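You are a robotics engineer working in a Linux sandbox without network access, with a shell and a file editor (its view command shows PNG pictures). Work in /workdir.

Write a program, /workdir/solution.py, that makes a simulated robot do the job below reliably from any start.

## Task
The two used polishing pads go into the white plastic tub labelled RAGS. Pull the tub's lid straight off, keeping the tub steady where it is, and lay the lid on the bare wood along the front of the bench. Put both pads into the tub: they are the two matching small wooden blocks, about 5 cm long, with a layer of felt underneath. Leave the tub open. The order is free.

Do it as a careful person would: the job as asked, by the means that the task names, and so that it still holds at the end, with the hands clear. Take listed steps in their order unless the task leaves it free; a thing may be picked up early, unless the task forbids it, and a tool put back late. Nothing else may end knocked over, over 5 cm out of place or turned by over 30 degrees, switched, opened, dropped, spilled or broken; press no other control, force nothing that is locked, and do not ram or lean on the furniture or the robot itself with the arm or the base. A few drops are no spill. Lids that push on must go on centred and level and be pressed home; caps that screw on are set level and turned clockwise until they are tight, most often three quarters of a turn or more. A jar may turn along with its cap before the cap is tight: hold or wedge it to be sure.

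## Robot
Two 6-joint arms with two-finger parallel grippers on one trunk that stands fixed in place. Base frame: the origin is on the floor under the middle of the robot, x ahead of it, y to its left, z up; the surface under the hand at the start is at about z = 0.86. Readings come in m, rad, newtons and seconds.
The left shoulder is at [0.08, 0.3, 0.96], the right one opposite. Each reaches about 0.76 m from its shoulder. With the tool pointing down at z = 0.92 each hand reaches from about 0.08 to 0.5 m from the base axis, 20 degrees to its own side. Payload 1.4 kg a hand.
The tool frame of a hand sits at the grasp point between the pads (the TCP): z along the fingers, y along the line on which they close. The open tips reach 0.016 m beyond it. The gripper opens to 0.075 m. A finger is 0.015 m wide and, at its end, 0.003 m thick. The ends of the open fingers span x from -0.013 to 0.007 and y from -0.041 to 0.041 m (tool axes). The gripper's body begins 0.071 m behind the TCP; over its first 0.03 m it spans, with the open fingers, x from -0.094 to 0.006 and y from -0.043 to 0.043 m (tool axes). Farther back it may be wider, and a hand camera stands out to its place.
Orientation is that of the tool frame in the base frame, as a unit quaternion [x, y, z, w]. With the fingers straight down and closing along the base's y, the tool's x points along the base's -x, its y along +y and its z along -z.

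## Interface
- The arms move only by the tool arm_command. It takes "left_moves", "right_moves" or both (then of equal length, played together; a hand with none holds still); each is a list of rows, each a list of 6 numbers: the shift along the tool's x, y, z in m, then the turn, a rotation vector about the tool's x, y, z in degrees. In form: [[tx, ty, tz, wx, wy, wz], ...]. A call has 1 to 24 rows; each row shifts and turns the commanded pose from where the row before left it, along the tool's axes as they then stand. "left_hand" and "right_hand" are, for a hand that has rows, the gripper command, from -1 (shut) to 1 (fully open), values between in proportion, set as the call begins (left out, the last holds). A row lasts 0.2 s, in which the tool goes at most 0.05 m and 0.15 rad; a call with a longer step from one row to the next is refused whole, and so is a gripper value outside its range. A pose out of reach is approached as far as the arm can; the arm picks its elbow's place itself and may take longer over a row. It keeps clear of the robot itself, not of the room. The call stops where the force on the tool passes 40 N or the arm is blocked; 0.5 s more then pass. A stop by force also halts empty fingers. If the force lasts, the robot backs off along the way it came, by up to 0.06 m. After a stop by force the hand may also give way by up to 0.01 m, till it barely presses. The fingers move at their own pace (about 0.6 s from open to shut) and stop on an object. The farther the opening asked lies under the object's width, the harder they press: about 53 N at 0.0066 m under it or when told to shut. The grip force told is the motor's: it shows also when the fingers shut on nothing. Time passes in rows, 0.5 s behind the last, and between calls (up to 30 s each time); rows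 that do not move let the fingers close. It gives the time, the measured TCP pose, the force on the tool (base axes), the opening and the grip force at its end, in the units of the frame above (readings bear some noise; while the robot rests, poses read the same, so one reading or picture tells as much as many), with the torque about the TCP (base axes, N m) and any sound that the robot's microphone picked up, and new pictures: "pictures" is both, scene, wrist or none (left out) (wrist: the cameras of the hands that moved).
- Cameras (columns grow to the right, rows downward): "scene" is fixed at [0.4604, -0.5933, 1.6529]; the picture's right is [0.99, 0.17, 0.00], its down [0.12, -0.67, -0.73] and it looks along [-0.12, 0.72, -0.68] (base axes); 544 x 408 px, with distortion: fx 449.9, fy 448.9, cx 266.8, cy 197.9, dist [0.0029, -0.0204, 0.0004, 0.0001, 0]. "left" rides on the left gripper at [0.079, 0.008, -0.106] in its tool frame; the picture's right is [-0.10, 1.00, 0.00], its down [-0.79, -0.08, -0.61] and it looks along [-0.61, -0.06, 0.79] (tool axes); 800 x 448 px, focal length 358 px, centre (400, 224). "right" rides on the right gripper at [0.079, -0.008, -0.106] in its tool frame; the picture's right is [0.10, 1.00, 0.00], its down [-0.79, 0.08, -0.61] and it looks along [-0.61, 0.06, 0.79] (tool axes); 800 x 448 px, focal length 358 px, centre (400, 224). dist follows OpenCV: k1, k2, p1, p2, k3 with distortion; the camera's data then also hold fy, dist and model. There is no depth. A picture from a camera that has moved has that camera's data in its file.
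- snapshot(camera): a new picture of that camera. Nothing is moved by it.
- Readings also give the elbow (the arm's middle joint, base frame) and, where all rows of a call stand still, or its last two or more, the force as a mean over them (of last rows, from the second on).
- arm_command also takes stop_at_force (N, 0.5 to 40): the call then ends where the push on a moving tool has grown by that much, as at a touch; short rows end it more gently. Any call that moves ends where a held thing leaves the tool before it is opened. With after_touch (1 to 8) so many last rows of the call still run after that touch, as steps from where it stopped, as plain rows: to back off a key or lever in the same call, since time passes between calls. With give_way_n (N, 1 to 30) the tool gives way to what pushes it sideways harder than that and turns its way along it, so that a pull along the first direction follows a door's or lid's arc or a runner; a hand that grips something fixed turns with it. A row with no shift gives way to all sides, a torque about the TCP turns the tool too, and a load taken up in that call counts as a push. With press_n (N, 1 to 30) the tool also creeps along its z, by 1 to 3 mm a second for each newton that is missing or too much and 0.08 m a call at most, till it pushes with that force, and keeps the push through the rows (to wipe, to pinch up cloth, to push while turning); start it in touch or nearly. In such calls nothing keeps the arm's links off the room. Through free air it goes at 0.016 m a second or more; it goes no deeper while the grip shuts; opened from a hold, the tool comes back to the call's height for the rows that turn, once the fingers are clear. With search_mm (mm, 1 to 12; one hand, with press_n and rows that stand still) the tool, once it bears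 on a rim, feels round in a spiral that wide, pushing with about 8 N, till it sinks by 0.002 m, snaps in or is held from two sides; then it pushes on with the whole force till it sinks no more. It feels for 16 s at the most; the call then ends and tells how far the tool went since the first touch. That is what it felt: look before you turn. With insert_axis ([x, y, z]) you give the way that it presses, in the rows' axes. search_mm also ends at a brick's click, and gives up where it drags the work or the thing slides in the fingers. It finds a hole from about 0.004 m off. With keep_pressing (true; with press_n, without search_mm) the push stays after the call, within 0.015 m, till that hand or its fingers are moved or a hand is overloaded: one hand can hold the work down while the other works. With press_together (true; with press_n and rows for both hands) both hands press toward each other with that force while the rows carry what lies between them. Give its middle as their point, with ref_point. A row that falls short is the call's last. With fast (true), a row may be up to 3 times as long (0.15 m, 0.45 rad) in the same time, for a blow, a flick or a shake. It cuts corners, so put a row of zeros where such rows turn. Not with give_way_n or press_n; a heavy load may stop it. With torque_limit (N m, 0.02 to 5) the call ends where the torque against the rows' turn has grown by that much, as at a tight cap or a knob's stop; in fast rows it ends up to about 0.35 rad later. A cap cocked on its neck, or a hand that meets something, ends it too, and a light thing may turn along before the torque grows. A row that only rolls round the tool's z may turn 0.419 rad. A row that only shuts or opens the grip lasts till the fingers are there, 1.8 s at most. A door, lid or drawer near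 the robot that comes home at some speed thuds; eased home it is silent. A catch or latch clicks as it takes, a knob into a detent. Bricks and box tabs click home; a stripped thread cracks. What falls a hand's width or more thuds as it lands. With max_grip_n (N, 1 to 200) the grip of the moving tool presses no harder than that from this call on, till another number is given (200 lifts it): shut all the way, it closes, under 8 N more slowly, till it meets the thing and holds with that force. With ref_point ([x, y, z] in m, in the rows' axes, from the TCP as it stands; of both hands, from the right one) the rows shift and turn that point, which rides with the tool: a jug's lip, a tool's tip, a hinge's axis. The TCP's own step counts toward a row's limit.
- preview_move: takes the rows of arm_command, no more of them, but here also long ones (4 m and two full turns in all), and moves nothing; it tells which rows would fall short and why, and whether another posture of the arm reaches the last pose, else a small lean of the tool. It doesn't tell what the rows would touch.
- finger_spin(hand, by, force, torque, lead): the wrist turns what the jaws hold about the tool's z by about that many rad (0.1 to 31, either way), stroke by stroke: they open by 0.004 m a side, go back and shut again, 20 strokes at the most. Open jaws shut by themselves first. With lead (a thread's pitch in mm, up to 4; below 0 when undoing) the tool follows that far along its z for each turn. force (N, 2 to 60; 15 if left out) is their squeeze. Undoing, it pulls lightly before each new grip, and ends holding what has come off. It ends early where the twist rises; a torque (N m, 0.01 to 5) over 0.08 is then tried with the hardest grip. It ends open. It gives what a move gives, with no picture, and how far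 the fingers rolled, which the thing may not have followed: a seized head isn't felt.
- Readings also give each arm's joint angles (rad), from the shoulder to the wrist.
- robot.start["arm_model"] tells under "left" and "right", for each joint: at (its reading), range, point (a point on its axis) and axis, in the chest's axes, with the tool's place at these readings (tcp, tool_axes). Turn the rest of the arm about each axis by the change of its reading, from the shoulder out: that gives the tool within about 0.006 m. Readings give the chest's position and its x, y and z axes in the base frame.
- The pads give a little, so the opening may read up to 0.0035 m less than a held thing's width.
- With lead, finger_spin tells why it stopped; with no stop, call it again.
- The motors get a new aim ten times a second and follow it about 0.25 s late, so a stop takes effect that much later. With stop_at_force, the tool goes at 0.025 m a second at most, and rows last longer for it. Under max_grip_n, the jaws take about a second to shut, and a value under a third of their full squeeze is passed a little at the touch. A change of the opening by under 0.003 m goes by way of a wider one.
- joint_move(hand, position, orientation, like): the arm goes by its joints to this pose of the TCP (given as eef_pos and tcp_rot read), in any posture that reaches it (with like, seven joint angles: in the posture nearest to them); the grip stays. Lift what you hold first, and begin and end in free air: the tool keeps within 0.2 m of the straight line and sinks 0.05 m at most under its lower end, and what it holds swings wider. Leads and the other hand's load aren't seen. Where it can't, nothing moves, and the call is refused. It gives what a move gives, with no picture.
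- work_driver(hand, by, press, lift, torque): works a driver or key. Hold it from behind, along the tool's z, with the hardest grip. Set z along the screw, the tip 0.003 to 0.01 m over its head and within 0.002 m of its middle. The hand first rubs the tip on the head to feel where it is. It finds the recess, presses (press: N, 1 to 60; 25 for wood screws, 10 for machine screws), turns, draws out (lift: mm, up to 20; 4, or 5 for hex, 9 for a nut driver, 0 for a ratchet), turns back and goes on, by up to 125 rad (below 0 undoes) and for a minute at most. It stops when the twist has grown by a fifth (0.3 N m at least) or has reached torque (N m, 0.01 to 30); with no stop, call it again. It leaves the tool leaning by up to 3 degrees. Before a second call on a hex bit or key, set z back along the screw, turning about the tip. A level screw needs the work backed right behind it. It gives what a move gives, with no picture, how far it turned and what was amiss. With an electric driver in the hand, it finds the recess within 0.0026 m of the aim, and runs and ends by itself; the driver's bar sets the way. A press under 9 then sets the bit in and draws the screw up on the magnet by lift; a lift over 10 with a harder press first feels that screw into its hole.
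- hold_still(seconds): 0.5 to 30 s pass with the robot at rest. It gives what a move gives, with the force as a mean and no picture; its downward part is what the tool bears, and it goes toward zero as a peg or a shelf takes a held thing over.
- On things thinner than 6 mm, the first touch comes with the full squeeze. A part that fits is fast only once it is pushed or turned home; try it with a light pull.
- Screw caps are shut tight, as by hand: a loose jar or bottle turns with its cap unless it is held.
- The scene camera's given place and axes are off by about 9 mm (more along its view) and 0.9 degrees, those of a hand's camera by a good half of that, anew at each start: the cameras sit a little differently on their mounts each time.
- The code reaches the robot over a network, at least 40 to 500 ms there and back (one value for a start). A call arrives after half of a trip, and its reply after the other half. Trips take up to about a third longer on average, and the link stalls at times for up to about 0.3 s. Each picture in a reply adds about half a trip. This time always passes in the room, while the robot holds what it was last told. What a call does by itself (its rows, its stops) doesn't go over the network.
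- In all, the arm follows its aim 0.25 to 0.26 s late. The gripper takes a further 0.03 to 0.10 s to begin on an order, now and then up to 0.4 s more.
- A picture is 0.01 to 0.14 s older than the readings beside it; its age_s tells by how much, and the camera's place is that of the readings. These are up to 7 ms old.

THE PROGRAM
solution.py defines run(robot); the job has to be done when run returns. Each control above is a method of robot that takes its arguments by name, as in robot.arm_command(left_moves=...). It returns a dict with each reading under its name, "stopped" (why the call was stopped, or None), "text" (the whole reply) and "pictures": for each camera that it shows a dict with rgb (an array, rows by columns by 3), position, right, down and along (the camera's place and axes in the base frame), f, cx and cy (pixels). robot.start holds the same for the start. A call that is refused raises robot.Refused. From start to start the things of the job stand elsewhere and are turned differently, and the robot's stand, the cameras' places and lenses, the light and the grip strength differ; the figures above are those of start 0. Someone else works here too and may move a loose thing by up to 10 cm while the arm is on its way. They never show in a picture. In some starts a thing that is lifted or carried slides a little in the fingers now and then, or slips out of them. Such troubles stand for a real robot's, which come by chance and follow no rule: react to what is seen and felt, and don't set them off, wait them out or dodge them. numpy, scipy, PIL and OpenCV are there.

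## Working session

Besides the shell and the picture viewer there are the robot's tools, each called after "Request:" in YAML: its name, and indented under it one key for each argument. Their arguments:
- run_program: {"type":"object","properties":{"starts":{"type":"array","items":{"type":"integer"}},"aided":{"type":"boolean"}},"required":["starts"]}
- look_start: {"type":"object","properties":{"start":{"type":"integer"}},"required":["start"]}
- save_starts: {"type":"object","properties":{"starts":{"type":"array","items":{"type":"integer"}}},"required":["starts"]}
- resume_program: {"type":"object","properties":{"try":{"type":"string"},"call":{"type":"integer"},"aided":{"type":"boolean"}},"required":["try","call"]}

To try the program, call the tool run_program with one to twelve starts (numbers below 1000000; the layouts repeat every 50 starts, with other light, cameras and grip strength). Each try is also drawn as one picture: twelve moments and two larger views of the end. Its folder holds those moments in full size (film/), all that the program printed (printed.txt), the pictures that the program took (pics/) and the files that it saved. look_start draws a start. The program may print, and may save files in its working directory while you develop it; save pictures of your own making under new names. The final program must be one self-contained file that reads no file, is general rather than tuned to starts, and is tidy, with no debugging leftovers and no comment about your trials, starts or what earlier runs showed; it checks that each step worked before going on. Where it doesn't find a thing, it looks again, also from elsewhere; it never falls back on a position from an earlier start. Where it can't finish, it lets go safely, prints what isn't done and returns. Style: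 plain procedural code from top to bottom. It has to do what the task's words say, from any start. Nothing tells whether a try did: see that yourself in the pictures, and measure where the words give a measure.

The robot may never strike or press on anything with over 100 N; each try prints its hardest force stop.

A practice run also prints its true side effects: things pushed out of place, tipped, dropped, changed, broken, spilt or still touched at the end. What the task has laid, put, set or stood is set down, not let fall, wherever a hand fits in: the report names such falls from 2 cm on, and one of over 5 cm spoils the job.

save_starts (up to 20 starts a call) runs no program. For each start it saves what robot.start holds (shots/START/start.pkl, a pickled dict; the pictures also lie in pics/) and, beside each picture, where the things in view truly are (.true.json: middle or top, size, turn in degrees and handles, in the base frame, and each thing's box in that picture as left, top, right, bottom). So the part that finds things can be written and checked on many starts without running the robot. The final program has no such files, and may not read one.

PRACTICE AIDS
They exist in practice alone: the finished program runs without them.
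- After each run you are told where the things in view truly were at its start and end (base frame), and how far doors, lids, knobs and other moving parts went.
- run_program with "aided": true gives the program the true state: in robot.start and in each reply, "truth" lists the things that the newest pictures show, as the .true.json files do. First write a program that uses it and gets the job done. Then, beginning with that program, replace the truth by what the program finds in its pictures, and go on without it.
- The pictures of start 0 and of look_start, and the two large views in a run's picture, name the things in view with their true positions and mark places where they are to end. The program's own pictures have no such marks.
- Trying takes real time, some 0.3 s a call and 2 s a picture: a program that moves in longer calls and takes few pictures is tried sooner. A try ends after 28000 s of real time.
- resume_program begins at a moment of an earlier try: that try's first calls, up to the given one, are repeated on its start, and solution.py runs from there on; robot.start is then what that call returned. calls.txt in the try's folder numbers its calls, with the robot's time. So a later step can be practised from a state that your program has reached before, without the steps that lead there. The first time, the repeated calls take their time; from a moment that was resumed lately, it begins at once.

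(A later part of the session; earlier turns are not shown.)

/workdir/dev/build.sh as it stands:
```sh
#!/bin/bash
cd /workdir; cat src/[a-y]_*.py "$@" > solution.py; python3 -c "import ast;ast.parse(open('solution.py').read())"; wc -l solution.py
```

```bash
cd /workdir; cat src/f_job.py
```

```text
# ---------------------------------------------------------------- the lid


def take_hold(s, hand, name, width, open_to, force=FULL_GRIP):
    """Shut the fingers on a thing of that width; on anything else, or nothing, they open again."""
    set_grip(s, hand, 0, force=force)
    if abs(opening_of(s, hand) + 0.001 - width) > 0.003 + 0.06 * width:
        set_grip(s, hand, open_to)
        raise Setback(f"the {hand} hand did not get hold of the {name}")
    s.held = SimpleNamespace(hand=hand, name=name, width=width, taken_at=true_pose(s, hand))


def check_hold(s):
    """Make sure that the held thing is still between the fingers."""
    held = s.held
    if opening_of(s, held.hand) < EMPTY_OPENING:
        s.held, s.load[held.hand] = None, ()
        raise Setback(f"the {held.name} has slipped out of the {held.hand} hand")


def let_go(s, hand, opening):
    s.held, s.load[hand] = None, ()
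    set_grip(s, hand, opening)


def brace_tub(s, plan):
    """Bring both hands up to opposite walls and let their cameras measure where they stand."""
    for hand, hold in plan.holds.items():
        forget_error(s, hand)
        travel(s, hand, *off_wall(s, hold, STAND_OFF), rest=2, openings={hand: BRACE_OPENING})
    edges = open_tub_edges if s.lid_loose else shut_tub_edges
    offset = sight_tub(s, SIDE, edges, 0.054)
    if length(offset) > 0.045:
        raise Setback("the tub has been moved")
    s.scene_shift = s.scene_shift + offset
    for view in s.views:
        view.camera = view.camera[0] + offset, view.camera[1]
    s.strip += offset[0]
    s.pads = [pad + offset for pad in s.pads]
    settle(s, {hand: off_wall(s, hold, 0.06) for hand, hold in plan.holds.items()}, tries=2)
    sight_tub(s, SIDE, edges, 0.018)


def squeeze(s, plan, rests, force):
    """Press the tub between the hands, and a little down onto the bench; both must stay where they are."""
    press(s, rests, {plan.hand: force * plan.inward, OTHER[plan.hand]: -force * (plan.inward + 0.25 * UP)})
    if max(length(tool_pose(s, hand)[0] - arm_pose(hand, q)[0]) for hand, q in rests.items()) > 0.012:
        raise Setback("the fingers are sliding on the tub's walls")


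def feel_wall(s, hand, face):
    """Correct where a hand is taken to be by the wall that its fingertips touch."""
    inward, half = wall(s, face)
    tips = place(*true_pose(s, hand), finger_points(opening_of(s, hand))[:4])
    shift, twist = s.error[hand]
    s.error[hand] = shift - (half + ((tips - on_bench(s.tub)) @ inward).max()) * inward, twist


def loosen_lid(s, plan):
    """Steady the tub between the hands and spread one pair of fingers under the brim till the lid pops.

    These fingers point a little upward, so that the lower one holds the wall down while the upper one lifts.
    """
    holds = plan.holds
    for force, pitch in PRISING_TRIES:
        holds = {**holds, plan.hand: repitched(holds[plan.hand], pitch)}
        for distance, tries, near in ((0.009, 3, 0.0015), (0, 2, 0.0025)):
            settle(s, {hand: off_wall(s, hold, distance) for hand, hold in holds.items()}, tries=tries, near=near)
        rests = {hand: posture(s, hand) for hand in SIDE}
        try:
            squeeze(s, plan, rests, 4)
            if not s.lid_loose:
                squeeze(s, plan, rests, force)
            for opening in (0.011, 0.015, 0.02):
                if not s.lid_loose:
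                    set_grip(s, plan.hand, opening, rest=1)
            if s.lid_loose:  # a lid that is only just out of its seat snaps back
                set_grip(s, plan.hand, opening_of(s, plan.hand) + 0.007, rest=1)
            squeeze(s, plan, rests, 2)
            for hand, hold in holds.items():
                feel_wall(s, hand, hold.face)
        finally:
            press(s, rests, {hand: np.zeros(3) for hand in SIDE})
        if s.lid_loose:
            return
        shift_hand(s, plan.hand, -0.008 * plan.inward, rest=0)
        set_grip(s, plan.hand, BRACE_OPENING, rest=1)
    raise Setback("the lid has not come loose")


def push_lid_back(s, plan):
    """Slide a lid that lies askew on the tub toward the hand that is to take it, till its far edge is flush."""
    hand = OTHER[plan.hand]
    for distance, height in ((0.035, 0.003), (0.012, 0.003), (-0.002, 0.003), (0.01, 0.003), (0.002, -0.02)):
        settle(s, {hand: off_wall(s, plan.holds[hand]._replace(height=RIM + height), distance)}, tries=2)


def fork_lid(s, plan, distances):
    """Bring the level, open fingers round the lid's edge, by these distances from the wall; returns their hold."""
    hand = plan.hand
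    hold = repitched(plan.holds[hand], 0)._replace(height=RIM + LID_THICKNESS / 2)
    glide(s, {hand: aim_at(s, hand, *off_wall(s, hold, distances[0]))}, openings={hand: FORK_OPENING})
    for distance in distances[1:]:
        settle(s, {hand: off_wall(s, hold, distance)}, tries=2)
    return hold


def lid_juts_out(s, plan):
    """Feel whether a lid that has fallen back onto the tub juts out far enough for a deep grip."""
    fork_lid(s, plan, (0.055, 0.04, 0.015))
    set_grip(s, plan.hand, 0, force=GENTLE_GRIP)
    felt = opening_of(s, plan.hand) > EMPTY_OPENING
    set_grip(s, plan.hand, FORK_OPENING)
    return felt


def draw_lid(s, plan):
    """Raise the lid a little by its narrow brim and rest it on the rim nearer to the hand, for a deeper grip."""
    fork_lid(s, plan, (0.02, 0.01, -0.0015))
    take_hold(s, plan.hand, "lid", LID_THICKNESS, FORK_OPENING, GENTLE_GRIP)
    p, R = s.held.taken_at
    try:
        for draw in (0, LID_DRAW):
            if not s.lid_loose:
                raise Setback("the lid has snapped shut again")
            settle(s, {plan.hand: (p - draw * plan.inward + 0.008 * UP, R)}, 0.005, tries=2, near=0.003)
            check_hold(s)
    finally:
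        let_go(s, plan.hand, FORK_OPENING)


def lift_lid(s, plan):
    """Pull the lid straight up and take the steadying hand away; the lid goes back down if the tub comes with it."""
    hand, other = plan.hand, OTHER[plan.hand]
    hold = fork_lid(s, plan, (0.02, 0.014, 0.0045))
    take_hold(s, hand, "lid", LID_THICKNESS, FORK_OPENING)
    p, R = s.held.taken_at
    s.load[hand] = lid_spheres(s.tub - LID_DRAW * plan.inward, p, R)
    s.lid_grip = spin(2, -s.tub[2] - hold.face * np.pi / 2) @ hold.R, hold.face, hold.shift
    settle(s, {hand: (p + 0.04 * UP, R)}, tries=2, near=0.007)
    check_hold(s)
    if tub_came_along(s, hand):
        s.lid_loose = False
        settle(s, {hand: (p, R)}, tries=2)
        let_go(s, hand, FORK_OPENING)
        raise Setback("the lid has snapped shut again")
    settle(s, {other: off_wall(s, plan.holds[other], 0.06)}, tries=1)


def lay_lid(s):
    """Carry the lid to the bare wood, set its far edge down, lower its near edge and slip the finger out."""
    hand = s.held.hand
    park(s, OTHER[hand])
    level, face, shift = s.lid_grip
    spot = plan_lay(s, hand, level, face, shift)
    far_down, near_down, finger_out = lay_poses(spot, level, LID_HALF[face % 2], shift)
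    forget_error(s, hand)
    travel(s, hand, far_down[0] + 0.035 * UP, far_down[1], step=0.025)
    check_hold(s)
    s.lid_off = True
    settle(s, {hand: (far_down[0] - 0.005 * UP, far_down[1])}, tries=1)
    let_go(s, hand, FORK_OPENING)
    for p, R in (near_down, finger_out, (finger_out[0] - 0.05 * finger_out[1][:, 2], finger_out[1])):
        glide(s, {hand: aim_at(s, hand, p, R)}, 0.008)


def take_off_lid(s):
    """Loosen the lid, or go on with one that has fallen back onto the tub; lift it and lay it down."""
    plan = s.brace = s.brace if s.lid_loose else plan_brace(s)
    s.spent.append(plan.hand)
    brace_tub(s, plan)
    if s.lid_loose:
        push_lid_back(s, plan)
        if not lid_juts_out(s, plan):
            draw_lid(s, plan)
    else:
        loosen_lid(s, plan)
        set_grip(s, plan.hand, BRACE_OPENING, rest=1)
        shift_hand(s, plan.hand, -0.02 * plan.inward, 0.007, rest=0)
        draw_lid(s, plan)
    lift_lid(s, plan)
    lay_lid(s)


# ---------------------------------------------------------------- the pads


def pick_pad(s, pad):
    """Take a pad with the hand that can best bring it to the tub."""
    grasps = [plan_grasp(s, hand, pad) for hand in SIDE]
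    grasp = min(grasps, key=lambda g: g.cost + plan_release(s, g.hand, g.load, g.width).cost)
    hand = grasp.hand
    park(s, OTHER[hand])
    s.misses.append(pad)
    forget_error(s, hand)
    for _ in range(3):
        travel(s, hand, *pad_view_pose(s, pad, grasp), rest=2, openings={hand: FULL_OPENING})
        expected, earlier = pad, grasp
        pad = sight_pad(s, hand, pad, 0.07)
        grasp = plan_grasp(s, hand, pad)
        if length((pad - expected)[:2]) < 0.045 and length(turn_vector(grasp.R.T @ earlier.R)) < 0.5:
            break
    settle(s, {hand: (grasp.p - 0.05 * grasp.R[:, 2], grasp.R)}, 0.015, tries=2, near=0.005)
    pad = sight_pad(s, hand, pad, 0)
    grasp = plan_grasp(s, hand, pad, grasp)
    s.pads = other_pads(s, pad)
    settle(s, {hand: (grasp.p - 0.035 * grasp.R[:, 2], grasp.R)}, tries=1, near=0.003)
    settle(s, {hand: (grasp.p, grasp.R)}, tries=2, near=0.003)
    take_hold(s, hand, "pad", grasp.width, FULL_OPENING)
    s.load[hand] = grasp.load
    s.misses.pop()
    glide(s, {hand: aim_at(s, hand, grasp.lifted, grasp.R)}, 0.015)
    check_hold(s)


def stow_pad(s):
    """Lower the held pad into the tub as far as the hand fits, and let go."""
    hand, width = s.held.hand, s.held.width
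    forget_error(s, hand)
    release = plan_release(s, hand, s.load[hand], width)
    travel(s, hand, *tub_view_pose(s, hand, release.azimuth), rest=2)
    check_hold(s)
    sight_tub(s, [hand], open_tub_edges, 0.036)
    release = plan_release(s, hand, s.load[hand], width)
    travel(s, hand, release.above, release.R, step=0.02)
    settle(s, {hand: (release.above, release.R)}, tries=2, near=0.003)
    check_hold(s)
    settle(s, {hand: (release.p, release.R)}, tries=1)
    check_hold(s)
    miss = true_pose(s, hand)[0] - release.p
    if length(miss[:2]) > 0.012 or miss[2] > 0.015:
        raise Setback("the pad did not get into the tub's mouth")
    s.stowed += 1
    let_go(s, hand, width + 0.012)
    glide(s, {hand: aim_at(s, hand, release.above, release.R)}, 0.015)


# ---------------------------------------------------------------- the job


def wake(robot):
    """The state of the job as it begins."""
    s = SimpleNamespace(robot=robot, reading=robot.start, adrift=set(), held=None,
                        views=[], scene_shift=np.zeros(3), strip=None, tub=None, tub_edges=None,
                        brace=None, spent=[], lid=None, lid_grip=None, lid_loose=False, lid_off=False,
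                        pads=[], misses=[], stowed=0)
    s.aim = {hand: tool_pose(s, hand) for hand in SIDE}
    s.error = {hand: (np.zeros(3), np.eye(3)) for hand in SIDE}
    s.sag = {hand: np.zeros(6) for hand in SIDE}
    s.load = {hand: () for hand in SIDE}
    s.mount = {hand: find_mount(s, hand) for hand in SIDE}
    return s


def work_on(s):
    """Look at how things stand and do the next part of the job; tells whether there was one."""
    if s.held:
        set_grip(s, s.held.hand, 0)
        check_hold(s)
    look_for_tub(s)
    if s.held:
        (lay_lid if s.held.name == "lid" else stow_pad)(s)
        return True
    look_over_bench(s)
    if any(pad[0] < s.strip + STRIP_DEPTH / 2 and not missed_at(s, pad) for pad in s.pads):
        s.stowed = min(s.stowed, 1)
    if not s.lid_off:
        take_off_lid(s)
    elif s.pads and s.stowed < 2:
        pick_pad(s, s.pads[0])
        stow_pad(s)
    else:
        return False
    return True


def put_back(s):
    """Set the held thing down where it was taken, or failing that leave it low over the bench."""
    hand, (p, R) = s.held.hand, s.held.taken_at
    with suppress(Setback):
        back_off(s, hand)
        travel(s, hand, p + 0.04 * UP, R, step=0.02)
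        glide(s, {hand: aim_at(s, hand, p + 0.003 * UP, R)})
    let_go(s, hand, s.held.width + 0.02)


def run(robot):
    """Do the job part by part, looking anew after each setback, and end with the hands drawn back."""
    s = wake(robot)
    find_tub(s, take_view(s, "scene"))
    with suppress(Setback):
        glide(s, {hand: (s.aim[hand][0] + 0.025 * UP, s.aim[hand][1]) for hand in SIDE}, rest=0)
    troubles = []
    for _ in range(20):
        try:
            if not work_on(s):
                break
        except Setback as trouble:
            print(f"Setback: {trouble}.")
            troubles.append(str(trouble))
            if troubles.count(str(trouble)) > 3:
                break
    if s.held:
        with suppress(Setback):
            put_back(s)
    for hand in SIDE:
        with suppress(Setback):
            park(s, hand)
    if not s.lid_off:
        print("Not done: the lid has not been taken off and laid down.")
    elif s.lid is None or abs(s.lid[0] - s.strip) > STRIP_DEPTH / 2 - LID_HALF[1]:
        print("Not done for certain: the lid is off, but it has not been seen lying wholly on the bare wood.")
    if s.stowed < 2:
        print(f"Not done: only {s.stowed} of the two pads are known to be in the tub.")
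```

```bash
cd /workdir; dev/build.sh dev/z_log.py; cat dev/sum.sh
```

```text
1659 solution.py
#!/bin/bash
# short summary of runs: dev/sum.sh 036
cd /workdir; for d in runs/$1_*; do echo "== $d"; grep -h "SETBACK\|  ! \|plan \|Error\| end " $d/log.txt | grep -v "None thud" | sed 's/np.float64//g; s/'"'"'//g' | cut -c1-${2:-210}; done
```

Request:
run_program:
  starts: [55,58,59,60,61,62,74,76]
  aided: true

```text
start 55: the program ran to its end; ended at 240 s after 119 calls; force stops 0; side effects: none; picture: runs/063_start55/film.png
truly, at the start (base frame, m): white tub middle [0.474, 0.119, 0.935], turned 94.0 degrees; bench front strip top [0.455, -0.65, 0.86], turned -90.0 degrees; felt oil pad middle [0.468, -0.272, 0.874], turned -156.0 degrees; felt wax pad middle [0.38, -0.024, 0.874], turned 99.0 degrees; white tub lid middle [0.474, 0.119, 1.014], turned 94.0 degrees; guitar bridge middle [0.645, -0.215, 0.869], turned -10.0 degrees; sanding block middle [0.665, 0.27, 0.878], turned -2.0 degrees; oil dish middle [0.645, 0.18, 0.874], turned -90.0 degrees; green buffing compound bar middle [0.703, -0.268, 0.871], turned -84.0 degrees; steel screw dish middle [0.645, -0.115, 0.872], turned -90.0 degrees; pickup selector switch middle [0.7, -0.384, 0.967], turned to -0.0 degrees (shut -22.0, open 22.0); practice fingerboard middle [0.695, 0.465, 0.875], turned -90.0 degrees; bone nut blank middle [0.685, 0.095, 0.866], turned -82.0 degrees; old toothbrush middle [0.715, -0.12, 0.871], turned -88.0 degrees; low E tuning key middle [0.749, 0.095, 0.922], turned to -0.0 degrees (shut 0.0, open 360.0); gold guitar middle [0.8, -0.301, 0.926], turned -90.0 degrees
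truly, at the end (base frame, m): white tub middle [0.479, 0.125, 0.935], turned 93.0 degrees; bench front strip top [0.455, -0.65, 0.86], turned -90.0 degrees; felt oil pad middle [0.467, 0.117, 0.88], turned -49.0 degrees; felt wax pad middle [0.495, 0.142, 0.89], turned -98.0 degrees; white tub lid middle [0.476, -0.133, 0.863], turned 36.0 degrees
truly, parts that move: pickup selector switch turns from -22 (shut) to 22 (open) degrees: -0 at the start, -0 to -0 on the way, -0 at the end; low E tuning key turns from 0 (shut) to 360 (open) degrees: -0 at the start, -0 to -0 on the way, -0 at the end; first new fret slides from 0 (shut) to 2 (open) mm: 0 at the start, 0 to 0 on the way, 0 at the end; A tuning key turns from 0 (shut) to 360 (open) degrees: -0 at the start, -0 to -0 on the way, -0 at the end; D tuning key turns from 0 (shut) to 360 (open) degrees: -0 at the start, -0 to -0 on the way, -0 at the end
Setback: the right camera does not show the pad where it was expected.

start 58: the program ran to its end; ended at 210 s after 109 calls; force stops 0; side effects: none; picture: runs/063_start58/film.png
truly, at the start (base frame, m): white tub middle [0.539, 0.138, 0.935], turned -141.0 degrees; felt oil pad middle [0.551, -0.169, 0.874], turned -137.0 degrees; felt wax pad middle [0.477, -0.147, 0.874], turned 161.0 degrees; white tub lid middle [0.539, 0.138, 1.014], turned -141.0 degrees; oil dish middle [0.695, 0.23, 0.874], turned -90.0 degrees; sanding block middle [0.715, 0.32, 0.878], turned -2.0 degrees; guitar bridge middle [0.695, -0.165, 0.869], turned -10.0 degrees; bone nut blank middle [0.735, 0.145, 0.866], turned -82.0 degrees; steel screw dish middle [0.695, -0.065, 0.872], turned -90.0 degrees; practice fingerboard middle [0.745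, 0.515, 0.875], turned -90.0 degrees; D tuning key middle [0.799, 0.215, 0.905], turned to -0.0 degrees (shut 0.0, open 360.0); A tuning key middle [0.799, 0.18, 0.914], turned to -0.0 degrees (shut 0.0, open 360.0); fret hammer middle [0.775, 0.425, 0.87], turned 0.0 degrees; low E tuning key middle [0.799, 0.145, 0.922], turned to -0.0 degrees (shut 0.0, open 360.0); old toothbrush middle [0.765, -0.07, 0.871], turned -88.0 degrees
truly, at the end (base frame, m): white tub middle [0.545, 0.137, 0.935], turned -140.0 degrees; bench front strip top [0.505, -0.6, 0.86], turned -90.0 degrees; felt wax pad middle [0.527, 0.157, 0.89], turned 164.0 degrees; white tub lid middle [0.503, 0.335, 0.863], turned -85.0 degrees
truly, parts that move: D tuning key turns from 0 (shut) to 360 (open) degrees: -0 at the start, -0 to -0 on the way, -0 at the end; A tuning key turns from 0 (shut) to 360 (open) degrees: -0 at the start, -0 to -0 on the way, -0 at the end; low E tuning key turns from 0 (shut) to 360 (open) degrees: -0 at the start, -0 to -0 on the way, -0 at the end; first new fret slides from 0 (shut) to 2 (open) mm: 0 at the start, 0 to 0 on the way, 0 at the end; second new fret slides from 0 (shut) to 2 (open) mm: 0 at the start, 0 to 0 on the way, 0 at the end; third new fret slides from 0 (shut) to 2 (open) mm: 0 at the start, 0 to 0 on the way, 0 at the end; high E tuning key turns from 0 (shut) to 360 (open) degrees: 0 at the start, 0 to 0 on the way, 0 at the end; B tuning key turns from 0 (shut) to 360 (open) degrees: 0 at the start, 0 to 0 on the way, 0 at the end

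start 59: the program ran to its end; ended at 262 s after 110 calls; force stops 0; side effects: none; picture: runs/063_start59/film.png
truly, at the start (base frame, m): white tub middle [0.539, 0.089, 0.935], turned 58.0 degrees; bench front strip top [0.505, -0.7, 0.86], turned -90.0 degrees; felt oil pad middle [0.578, -0.123, 0.874], turned -178.0 degrees; felt wax pad middle [0.42, -0.066, 0.874], turned -54.0 degrees; white tub lid middle [0.539, 0.089, 1.014], turned 58.0 degrees; guitar bridge middle [0.695, -0.265, 0.869], turned -10.0 degrees; steel screw dish middle [0.695, -0.165, 0.872], turned -90.0 degrees; oil dish middle [0.695, 0.13, 0.874], turned -90.0 degrees; green buffing compound bar middle [0.753, -0.318, 0.871], turned -84.0 degrees; old toothbrush middle [0.765, -0.17, 0.871], turned -88.0 degrees; bone nut blank middle [0.735, 0.045, 0.866], turned -82.0 degrees
truly, at the end (base frame, m): white tub middle [0.537, 0.089, 0.935], turned 58.0 degrees; bench front strip top [0.505, -0.7, 0.86], turned -90.0 degrees; felt oil pad middle [0.529, 0.087, 0.88], turned 5.0 degrees; felt wax pad middle [0.575, 0.11, 0.89], turned -137.0 degrees; white tub lid middle [0.505, 0.324, 0.863], turned 35.0 degrees; first new fret middle [0.667, 0.415, 0.894], slid to 0.0 (shut 0.0, open 0.002)
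truly, parts that move: low E tuning key turns from 0 (shut) to 360 (open) degrees: -0 at the start, -0 to -0 on the way, -0 at the end; A tuning key turns from 0 (shut) to 360 (open) degrees: -0 at the start, -0 to -0 on the way, -0 at the end; D tuning key turns from 0 (shut) to 360 (open) degrees: -0 at the start, -0 to -0 on the way, -0 at the end; second new fret slides from 0 (shut) to 2 (open) mm: 0 at the start, 0 to 0 on the way, 0 at the end; third new fret slides from 0 (shut) to 2 (open) mm: 0 at the start, 0 to 0 on the way, 0 at the end; first new fret slides from 0 (shut) to 2 (open) mm: 0 at the start, 0 to 0 on the way, 0 at the end; pickup selector switch turns from -22 (shut) to 22 (open) degrees: -0 at the start, -0 to -0 on the way, -0 at the end

start 60: the program ran to its end; ended at 309 s after 143 calls; force stops 0; side effects: none; picture: runs/063_start60/film.png
truly, at the start (base frame, m): white tub middle [0.527, 0.224, 0.935], turned 104.0 degrees; felt oil pad middle [0.604, -0.078, 0.874], turned -100.0 degrees; felt wax pad middle [0.524, -0.118, 0.874], turned -126.0 degrees; white tub lid middle [0.527, 0.224, 1.014], turned 104.0 degrees; guitar bridge middle [0.695, -0.115, 0.869], turned -10.0 degrees; oil dish middle [0.695, 0.28, 0.874], turned -90.0 degrees; sanding block middle [0.715, 0.37, 0.878], turned -2.0 degrees; steel screw dish middle [0.695, -0.015, 0.872], turned -90.0 degrees; bone nut blank middle [0.735, 0.195, 0.866], turned -82.0 degrees
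truly, at the end (base frame, m): white tub middle [0.524, 0.232, 0.935], turned 99.0 degrees; bench front strip top [0.505, -0.55, 0.86], turned -90.0 degrees; felt oil pad middle [0.512, 0.259, 0.905], turned -74.0 degrees; felt wax pad middle [0.516, 0.227, 0.878], turned -101.0 degrees
truly, parts that move: low E tuning key turns from 0 (shut) to 360 (open) degrees: -0 at the start, -0 to -0 on the way, -0 at the end; A tuning key turns from 0 (shut) to 360 (open) degrees: -0 at the start, -0 to -0 on the way, -0 at the end; D tuning key turns from 0 (shut) to 360 (open) degrees: -0 at the start, -0 to -0 on the way, -0 at the end; high E tuning key turns from 0 (shut) to 360 (open) degrees: 0 at the start, 0 to 0 on the way, 0 at the end; B tuning key turns from 0 (shut) to 360 (open) degrees: 0 at the start, 0 to 0 on the way, 0 at the end; pickup selector switch turns from -22 (shut) to 22 (open) degrees: -0 at the start, -0 to -0 on the way, -0 at the end
Setback: the fingers are sliding on the tub's walls.

start 61: the program ran to its end; ended at 261 s after 123 calls; force stops 0; side effects: none; picture: runs/063_start61/film.png
truly, at the start (base frame, m): white tub middle [0.479, 0.171, 0.935], turned 177.0 degrees; felt oil pad middle [0.483, -0.108, 0.874], turned -80.0 degrees; felt wax pad middle [0.484, -0.21, 0.874], turned 122.0 degrees; white tub lid middle [0.479, 0.171, 1.014], turned 177.0 degrees; guitar bridge middle [0.645, -0.215, 0.869], turned -10.0 degrees; sanding block middle [0.665, 0.27, 0.878], turned -2.0 degrees; pickup screw middle [0.638, -0.115, 0.869], turned -77.0 degrees; green buffing compound bar middle [0.703, -0.268, 0.871], turned -84.0 degrees; steel screw dish middle [0.645, -0.115, 0.872], turned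 -90.0 degrees; pickup screw middle [0.649, -0.118, 0.869], turned -109.0 degrees; old toothbrush middle [0.715, -0.12, 0.871], turned -88.0 degrees; gold guitar middle [0.8, -0.301, 0.926], turned -90.0 degrees
truly, at the end (base frame, m): white tub middle [0.482, 0.177, 0.935], turned 177.0 degrees; bench front strip top [0.455, -0.65, 0.86], turned -90.0 degrees; felt oil pad middle [0.471, 0.16, 0.878], turned -173.0 degrees; white tub lid middle [0.458, -0.38, 0.863], turned 87.0 degrees; first new fret middle [0.617, 0.465, 0.894], slid to 0.0 (shut 0.0, open 0.002); second new fret middle [0.651, 0.465, 0.894], slid to 0.0 (shut 0.0, open 0.002)
truly, parts that move: low E tuning key turns from 0 (shut) to 360 (open) degrees: -0 at the start, -0 to -0 on the way, -0 at the end; A tuning key turns from 0 (shut) to 360 (open) degrees: -0 at the start, -0 to -0 on the way, -0 at the end; D tuning key turns from 0 (shut) to 360 (open) degrees: -0 at the start, -0 to -0 on the way, -0 at the end; first new fret slides from 0 (shut) to 2 (open) mm: 0 at the start, 0 to 0 on the way, 0 at the end; second new fret slides from 0 (shut) to 2 (open) mm: 0 at the start, 0 to 0 on the way, 0 at the end; pickup selector switch turns from -22 (shut) to 22 (open) degrees: -0 at the start, -0 to -0 on the way, -0 at the end; third new fret slides from 0 (shut) to 2 (open) mm: 0 at the start, 0 to 0 on the way, 0 at the end

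start 62: the program ran to its end; ended at 267 s after 113 calls; force stops 0; side effects: none; picture: runs/063_start62/film.png
truly, at the start (base frame, m): white tub middle [0.546, 0.145, 0.935], turned 150.0 degrees; felt oil pad middle [0.58, -0.135, 0.874], turned 87.0 degrees; felt wax pad middle [0.473, -0.099, 0.874], turned 90.0 degrees; white tub lid middle [0.546, 0.145, 1.014], turned 150.0 degrees; oil dish middle [0.695, 0.23, 0.874], turned -90.0 degrees; sanding block middle [0.715, 0.32, 0.878], turned -2.0 degrees; guitar bridge middle [0.695, -0.165, 0.869], turned -10.0 degrees; bone nut blank middle [0.735, 0.145, 0.866], turned -82.0 degrees; pickup screw middle [0.699, -0.068, 0.869], turned -109.0 degrees; steel screw dish middle [0.695, -0.065, 0.872], turned -90.0 degrees; practice fingerboard middle [0.745, 0.515, 0.875], turned -90.0 degrees; D tuning key middle [0.799, 0.215, 0.905], turned to -0.0 degrees (shut 0.0, open 360.0); A tuning key middle [0.799, 0.18, 0.914], turned to -0.0 degrees (shut 0.0, open 360.0); fret hammer middle [0.775, 0.425, 0.87], turned 0.0 degrees; low E tuning key middle [0.799, 0.145, 0.922], turned to -0.0 degrees (shut 0.0, open 360.0); old toothbrush middle [0.765, -0.07, 0.871], turned -88.0 degrees
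truly, at the end (base frame, m): white tub middle [0.548, 0.151, 0.935], turned 150.0 degrees; bench front strip top [0.505, -0.6, 0.86], turned -90.0 degrees; felt oil pad middle [0.554, 0.135, 0.878], turned 160.0 degrees; felt wax pad middle [0.557, 0.173, 0.878], turned 151.0 degrees; white tub lid middle [0.505, -0.258, 0.863], turned 89.0 degrees
truly, parts that move: D tuning key turns from 0 (shut) to 360 (open) degrees: -0 at the start, -0 to -0 on the way, -0 at the end; A tuning key turns from 0 (shut) to 360 (open) degrees: -0 at the start, -0 to -0 on the way, -0 at the end; low E tuning key turns from 0 (shut) to 360 (open) degrees: -0 at the start, -0 to -0 on the way, -0 at the end; second new fret slides from 0 (shut) to 2 (open) mm: 0 at the start, 0 to 0 on the way, 0 at the end; third new fret slides from 0 (shut) to 2 (open) mm: 0 at the start, 0 to 0 on the way, 0 at the end; B tuning key turns from 0 (shut) to 360 (open) degrees: 0 at the start, 0 to 0 on the way, 0 at the end; G tuning key turns from 0 (shut) to 360 (open) degrees: 0 at the start, 0 to 0 on the way, 0 at the end; high E tuning key turns from 0 (shut) to 360 (open) degrees: 0 at the start, 0 to 0 on the way, 0 at the end

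start 74: the program ran to its end; ended at 148 s after 44 calls; force stops 0; side effects: none; picture: runs/063_start74/film.png
truly, at the start (base frame, m): white tub middle [0.525, 0.17, 0.935], turned -139.0 degrees; felt oil pad middle [0.58, -0.203, 0.874], turned 86.0 degrees; felt wax pad middle [0.469, -0.132, 0.874], turned 104.0 degrees; white tub lid middle [0.525, 0.17, 1.014], turned -139.0 degrees; oil dish middle [0.695, 0.23, 0.874], turned -90.0 degrees; sanding block middle [0.715, 0.32, 0.878], turned -2.0 degrees; guitar bridge middle [0.695, -0.165, 0.869], turned -10.0 degrees; bone nut blank middle [0.735, 0.145, 0.866], turned -82.0 degrees; steel screw dish middle [0.695, -0.065, 0.872], turned -90.0 degrees; third new fret middle [0.733, 0.515, 0.894], slid to 0.0 (shut 0.0, open 0.002); practice fingerboard middle [0.745, 0.515, 0.875], turned -90.0 degrees; D tuning key middle [0.799, 0.215, 0.905], turned to -0.0 degrees (shut 0.0, open 360.0); A tuning key middle [0.799, 0.18, 0.914], turned to -0.0 degrees (shut 0.0, open 360.0); fret hammer middle [0.775, 0.425, 0.87], turned 0.0 degrees; low E tuning key middle [0.799, 0.145, 0.922], turned to -0.0 degrees (shut 0.0, open 360.0); old toothbrush middle [0.765, -0.07, 0.871], turned -88.0 degrees
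truly, at the end (base frame, m): white tub middle [0.525, 0.17, 0.935], turned -139.0 degrees; bench front strip top [0.505, -0.6, 0.86], turned -90.0 degrees; felt oil pad middle [0.58, -0.203, 0.874], turned 86.0 degrees; felt wax pad middle [0.469, -0.132, 0.874], turned 104.0 degrees; white tub lid middle [0.525, 0.17, 1.014], turned -139.0 degrees
truly, parts that move: third new fret slides from 0 (shut) to 2 (open) mm: 0 at the start, 0 to 0 on the way, 0 at the end; D tuning key turns from 0 (shut) to 360 (open) degrees: -0 at the start, -0 to -0 on the way, -0 at the end; A tuning key turns from 0 (shut) to 360 (open) degrees: -0 at the start, -0 to -0 on the way, -0 at the end; low E tuning key turns from 0 (shut) to 360 (open) degrees: -0 at the start, -0 to -0 on the way, -0 at the end; pickup selector switch turns from -22 (shut) to 22 (open) degrees: -0 at the start, -0 to -0 on the way, -0 at the end; first new fret slides from 0 (shut) to 2 (open) mm: 0 at the start, 0 to 0 on the way, 0 at the end; high E tuning key turns from 0 (shut) to 360 (open) degrees: 0 at the start, 0 to 0 on the way, 0 at the end; G tuning key turns from 0 (shut) to 360 (open) degrees: 0 at the start, 0 to 0 on the way, 0 at the end
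Setback: the tub has been moved.
Setback: the tub has been moved.
Setback: the tub has been moved.
Setback: the tub has been moved.
Not done: the lid has not been taken off and laid down.
Not done: only 0 of the two pads are known to be in the tub.

start 76: the program ran to its end; ended at 221 s after 112 calls; force stops 0; side effects: none; picture: runs/063_start76/film.png
truly, at the start (base frame, m): white tub middle [0.507, 0.127, 0.935], turned -62.0 degrees; felt oil pad middle [0.569, -0.152, 0.874], turned 164.0 degrees; felt wax pad middle [0.433, -0.142, 0.874], turned -105.0 degrees; white tub lid middle [0.507, 0.127, 1.014], turned -62.0 degrees; oil dish middle [0.695, 0.28, 0.874], turned -90.0 degrees; sanding block middle [0.715, 0.37, 0.878], turned -2.0 degrees; guitar bridge middle [0.695, -0.115, 0.869], turned -10.0 degrees; bone nut blank middle [0.735, 0.195, 0.866], turned -82.0 degrees; first new fret middle [0.667, 0.565, 0.894], slid to 0.0 (shut 0.0, open 0.002); green buffing compound bar middle [0.753, -0.168, 0.871], turned -84.0 degrees; second new fret middle [0.701, 0.565, 0.894], slid to 0.0 (shut 0.0, open 0.002); D tuning key middle [0.799, 0.265, 0.905], turned to -0.0 degrees (shut 0.0, open 360.0); A tuning key middle [0.799, 0.23, 0.914], turned to -0.0 degrees (shut 0.0, open 360.0); steel screw dish middle [0.695, -0.015, 0.872], turned -90.0 degrees; low E tuning key middle [0.799, 0.195, 0.922], turned to -0.0 degrees (shut 0.0, open 360.0); practice fingerboard middle [0.745, 0.565, 0.875], turned -90.0 degrees
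truly, at the end (base frame, m): white tub middle [0.51, 0.13, 0.935], turned -61.0 degrees; bench front strip top [0.505, -0.55, 0.86], turned -90.0 degrees; felt wax pad middle [0.528, 0.115, 0.878], turned -173.0 degrees; white tub lid middle [0.514, -0.301, 0.863], turned -167.0 degrees
truly, parts that move: first new fret slides from 0 (shut) to 2 (open) mm: 0 at the start, 0 to 0 on the way, 0 at the end; second new fret slides from 0 (shut) to 2 (open) mm: 0 at the start, 0 to 0 on the way, 0 at the end; D tuning key turns from 0 (shut) to 360 (open) degrees: -0 at the start, -0 to -0 on the way, -0 at the end; A tuning key turns from 0 (shut) to 360 (open) degrees: -0 at the start, -0 to -0 on the way, -0 at the end; low E tuning key turns from 0 (shut) to 360 (open) degrees: -0 at the start, -0 to -0 on the way, -0 at the end; pickup selector switch turns from -22 (shut) to 22 (open) degrees: -0 at the start, -0 to -0 on the way, -0 at the end; bass thumbwheel turns from 0 (shut) to 360 (open) degrees: 0 at the start, 0 to 0 on the way, 0 at the end
```

```bash
cd /workdir; cat runs/063_start74/log.txt | cut -c1-230 | head -70; ls runs/063_start74 runs/063_start74/pics | head -80
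```

```text
[1 t=0]   v01 search shut_tub_edges [0.62, 0.61, 0.42] [0.549 0.131 0.721]
[2 t=3] look_for_tub
[5 t=8]   v02 search shut_tub_edges [0.62, 0.62, 0.36] [0.55  0.13  0.721]
[5 t=8] look_over_bench
[7 t=12]   v03 sight right shut_tub_edges score 0.55 h 0.197 at [0.534 0.173 0.703] vs truth [9. 3.] -1deg dz -22.7 tilt 2.0 (2.4s)
[7 t=12]   v03 pads 2: 0.48[ 14. -41.  -3.] 0.40[  9. -36.  -1.] 0.25FALSE[ 0.64 -0.52  1.61] 0.20FALSE[0.39 0.12 1.59]
[7 t=12]   plan 1.65 right {'right': (41, 'skew', 0, 'pitch', -0.06, 'roll', -1, 'shift', 0.0, 'half', 0.064), 'left': (-139, 'skew', 65, 'pitch', 0.3, 'roll', -1, 'shift', -0.0, 'half', 0.064)}
[7 t=12] brace_tub
[10 t=25]   v04 sight left shut_tub_edges score 0.59 h 0.137 at [0.532 0.168 0.725] vs truth [ 7. -2.] 1deg dz 0.0 tilt 2.9 (3.4s)
[11 t=25]   v05 sight right shut_tub_edges score 0.67 h 0.139 at [0.517 0.172 0.695] vs truth [-8.  2.] -1deg dz -17.9 tilt 3.6 (3.6s)
[11 t=25]   SETBACK in brace_tub the tub has been moved
[12 t=25]   after brace_tub ite tub:[0.525, 0.17, 0.935]y-139t0 tub lid:[0.525, 0.17, 1.014]y-139t0 oil pad:[0.58, -0.203, 0.874]y86t0 wax pad:[0.469, -0.132, 0.874]y104t0 w [0.0037, 0.0034]
[12 t=25] look_for_tub
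[15 t=42]   v06 search shut_tub_edges [0.62, 0.62, 0.38] [0.55  0.13  0.722]
[15 t=42] look_over_bench
[17 t=47]   v07 sight right shut_tub_edges score 0.57 h 0.232 at [0.527 0.167 0.707] vs truth [ 2. -3.] -1deg dz -1.8 tilt 3.9 (2.0s)
[17 t=47]   v07 pads 2: 0.51FALSE[ 0.5  -0.17  1.86] 0.46FALSE[ 0.61 -0.24  1.47] 0.19FALSE[0.6  0.03 1.42] 0.18FALSE[0.4  0.15 1.61]
[17 t=47]   plan 1.78 left {'left': (-49, 'skew', 0, 'pitch', -0.06, 'roll', -1, 'shift', 0.014, 'half', 0.047), 'right': (131, 'skew', -54, 'pitch', -0.0, 'roll', 1, 'shift', -0.014, 'half', 0.047)}
[17 t=47] brace_tub
[20 t=60]   v08 sight left shut_tub_edges score 0.46 h 0.148 at [0.54  0.168 0.713] vs truth [15. -2.] -0deg dz 8.5 tilt 3.1 (3.7s)
[21 t=60]   v09 sight right shut_tub_edges score 0.67 h 0.124 at [0.524 0.184 0.728] vs truth [-1. 14.] 1deg dz -10.4 tilt 3.2 (3.5s)
[21 t=60]   SETBACK in brace_tub the tub has been moved
[22 t=60]   after brace_tub ite tub:[0.525, 0.17, 0.935]y-139t0 tub lid:[0.525, 0.17, 1.014]y-139t0 oil pad:[0.58, -0.203, 0.874]y86t0 wax pad:[0.469, -0.132, 0.874]y104t0 w [0.0037, 0.0034]
[22 t=60] look_for_tub
[25 t=79]   v10 search shut_tub_edges [0.61, 0.61, 0.37] [0.55  0.13  0.723]
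[25 t=79] look_over_bench
[27 t=83]   v11 sight right shut_tub_edges score 0.56 h 0.225 at [0.527 0.166 0.708] vs truth [ 2. -4.] -0deg dz -1.7 tilt 3.9 (2.0s)
[27 t=83]   v11 pads 2: 0.51FALSE[ 0.5  -0.17  1.86] 0.47FALSE[ 0.61 -0.24  1.47] 0.19FALSE[0.4  0.14 1.61] 0.17FALSE[0.38 0.09 1.25]
[27 t=83]   plan 2.35 right {'right': (41, 'skew', 0, 'pitch', -0.06, 'roll', 1, 'shift', 0.0, 'half', 0.064), 'left': (-139, 'skew', 65, 'pitch', 0.3, 'roll', -1, 'shift', -0.0, 'half', 0.064)}
[27 t=83] brace_tub
[30 t=96]   v12 sight left shut_tub_edges score 0.54 h 0.125 at [0.533 0.165 0.73 ] vs truth [ 8. -5.] 1deg dz -1.3 tilt 2.8 (3.2s)
[31 t=96]   v13 sight right shut_tub_edges score 0.73 h 0.122 at [0.519 0.172 0.711] vs truth [-6.  2.] -0deg dz -20.4 tilt 3.7 (3.3s)
[31 t=96]   SETBACK in brace_tub the tub has been moved
[32 t=96]   after brace_tub ite tub:[0.525, 0.17, 0.935]y-139t0 tub lid:[0.525, 0.17, 1.014]y-139t0 oil pad:[0.58, -0.203, 0.874]y86t0 wax pad:[0.469, -0.132, 0.874]y104t0 w [0.0037, 0.0034]
[32 t=96] look_for_tub
[35 t=112]   v14 search shut_tub_edges [0.62, 0.62, 0.37] [0.55  0.13  0.722]
[35 t=112] look_over_bench
[37 t=116]   v15 sight right shut_tub_edges score 0.57 h 0.234 at [0.527 0.167 0.706] vs truth [ 2. -3.] -1deg dz -1.4 tilt 3.8 (2.1s)
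[37 t=116]   v15 pads 2: 0.49FALSE[ 0.5  -0.17  1.86] 0.46FALSE[ 0.61 -0.24  1.52] 0.20FALSE[ 0.61 -0.26  2.1 ] 0.20FALSE[0.6  0.02 1.42]
[37 t=116]   plan 2.48 left {'left': (-49, 'skew', 0, 'pitch', -0.06, 'roll', -1, 'shift', 0.014, 'half', 0.047), 'right': (131, 'skew', -54, 'pitch', -0.0, 'roll', 1, 'shift', -0.014, 'half', 0.047)}
[37 t=116] brace_tub
[40 t=130]   v16 sight left shut_tub_edges score 0.48 h 0.150 at [0.54  0.168 0.702] vs truth [15. -2.] -1deg dz 8.5 tilt 3.2 (3.3s)
[41 t=130]   v17 sight right shut_tub_edges score 0.69 h 0.124 at [0.522 0.183 0.711] vs truth [-3. 13.] -0deg dz -10.8 tilt 3.0 (3.6s)
[41 t=130]   SETBACK in brace_tub the tub has been moved
[42 t=130]   after brace_tub ite tub:[0.525, 0.17, 0.935]y-139t0 tub lid:[0.525, 0.17, 1.014]y-139t0 oil pad:[0.58, -0.203, 0.874]y86t0 wax pad:[0.469, -0.132, 0.874]y104t0 w [0.0037, 0.0034]
[44 t=148] end ite tub:[0.525, 0.17, 0.935]y-139t0 tub lid:[0.525, 0.17, 1.014]y-139t0 oil pad:[0.58, -0.203, 0.874]y86t0 wax pad:[0.469, -0.132, 0.874]y104t0
runs/063_start74:
calls.txt
film
film.png
log.txt
moves.txt
pics
printed.txt
s12_look_for_tub.pkl
s15_look_over_bench.pkl
s17_brace_tub.pkl
s22_look_for_tub.pkl
s25_look_over_bench.pkl
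s27_brace_tub.pkl
s2_look_for_tub.pkl
s32_look_for_tub.pkl
s35_look_over_bench.pkl
s37_brace_tub.pkl
s5_look_over_bench.pkl
s7_brace_tub.pkl
solution.py
v01.pkl
v02.pkl
v03.pkl
v03.png
v04.pkl
v04.png
v05.pkl
v05.png
v06.pkl
v07.pkl
v07.png
v08.pkl
v08.png
v09.pkl
v09.png
v10.pkl
v11.pkl
v11.png
v12.pkl
v12.png
v13.pkl
v13.png
v14.pkl
v15.pkl
v15.png
v16.pkl
v16.png
v17.pkl
v17.png

runs/063_start74/pics:
000_left.json
000_left.png
000_right.json
000_right.png
000_scene.json
000_scene.png
001_scene.json
001_scene.png
006_scene.json
006_scene.png
008_right.json
008_right.png
012_left.json
012_left.png
013_right.json
013_right.png
015_scene.json
015_scene.png
019_scene.json
019_scene.png
021_right.json
021_right.png
025_left.json
025_left.png
026_right.json
026_right.png
028_scene.json
028_scene.png
```

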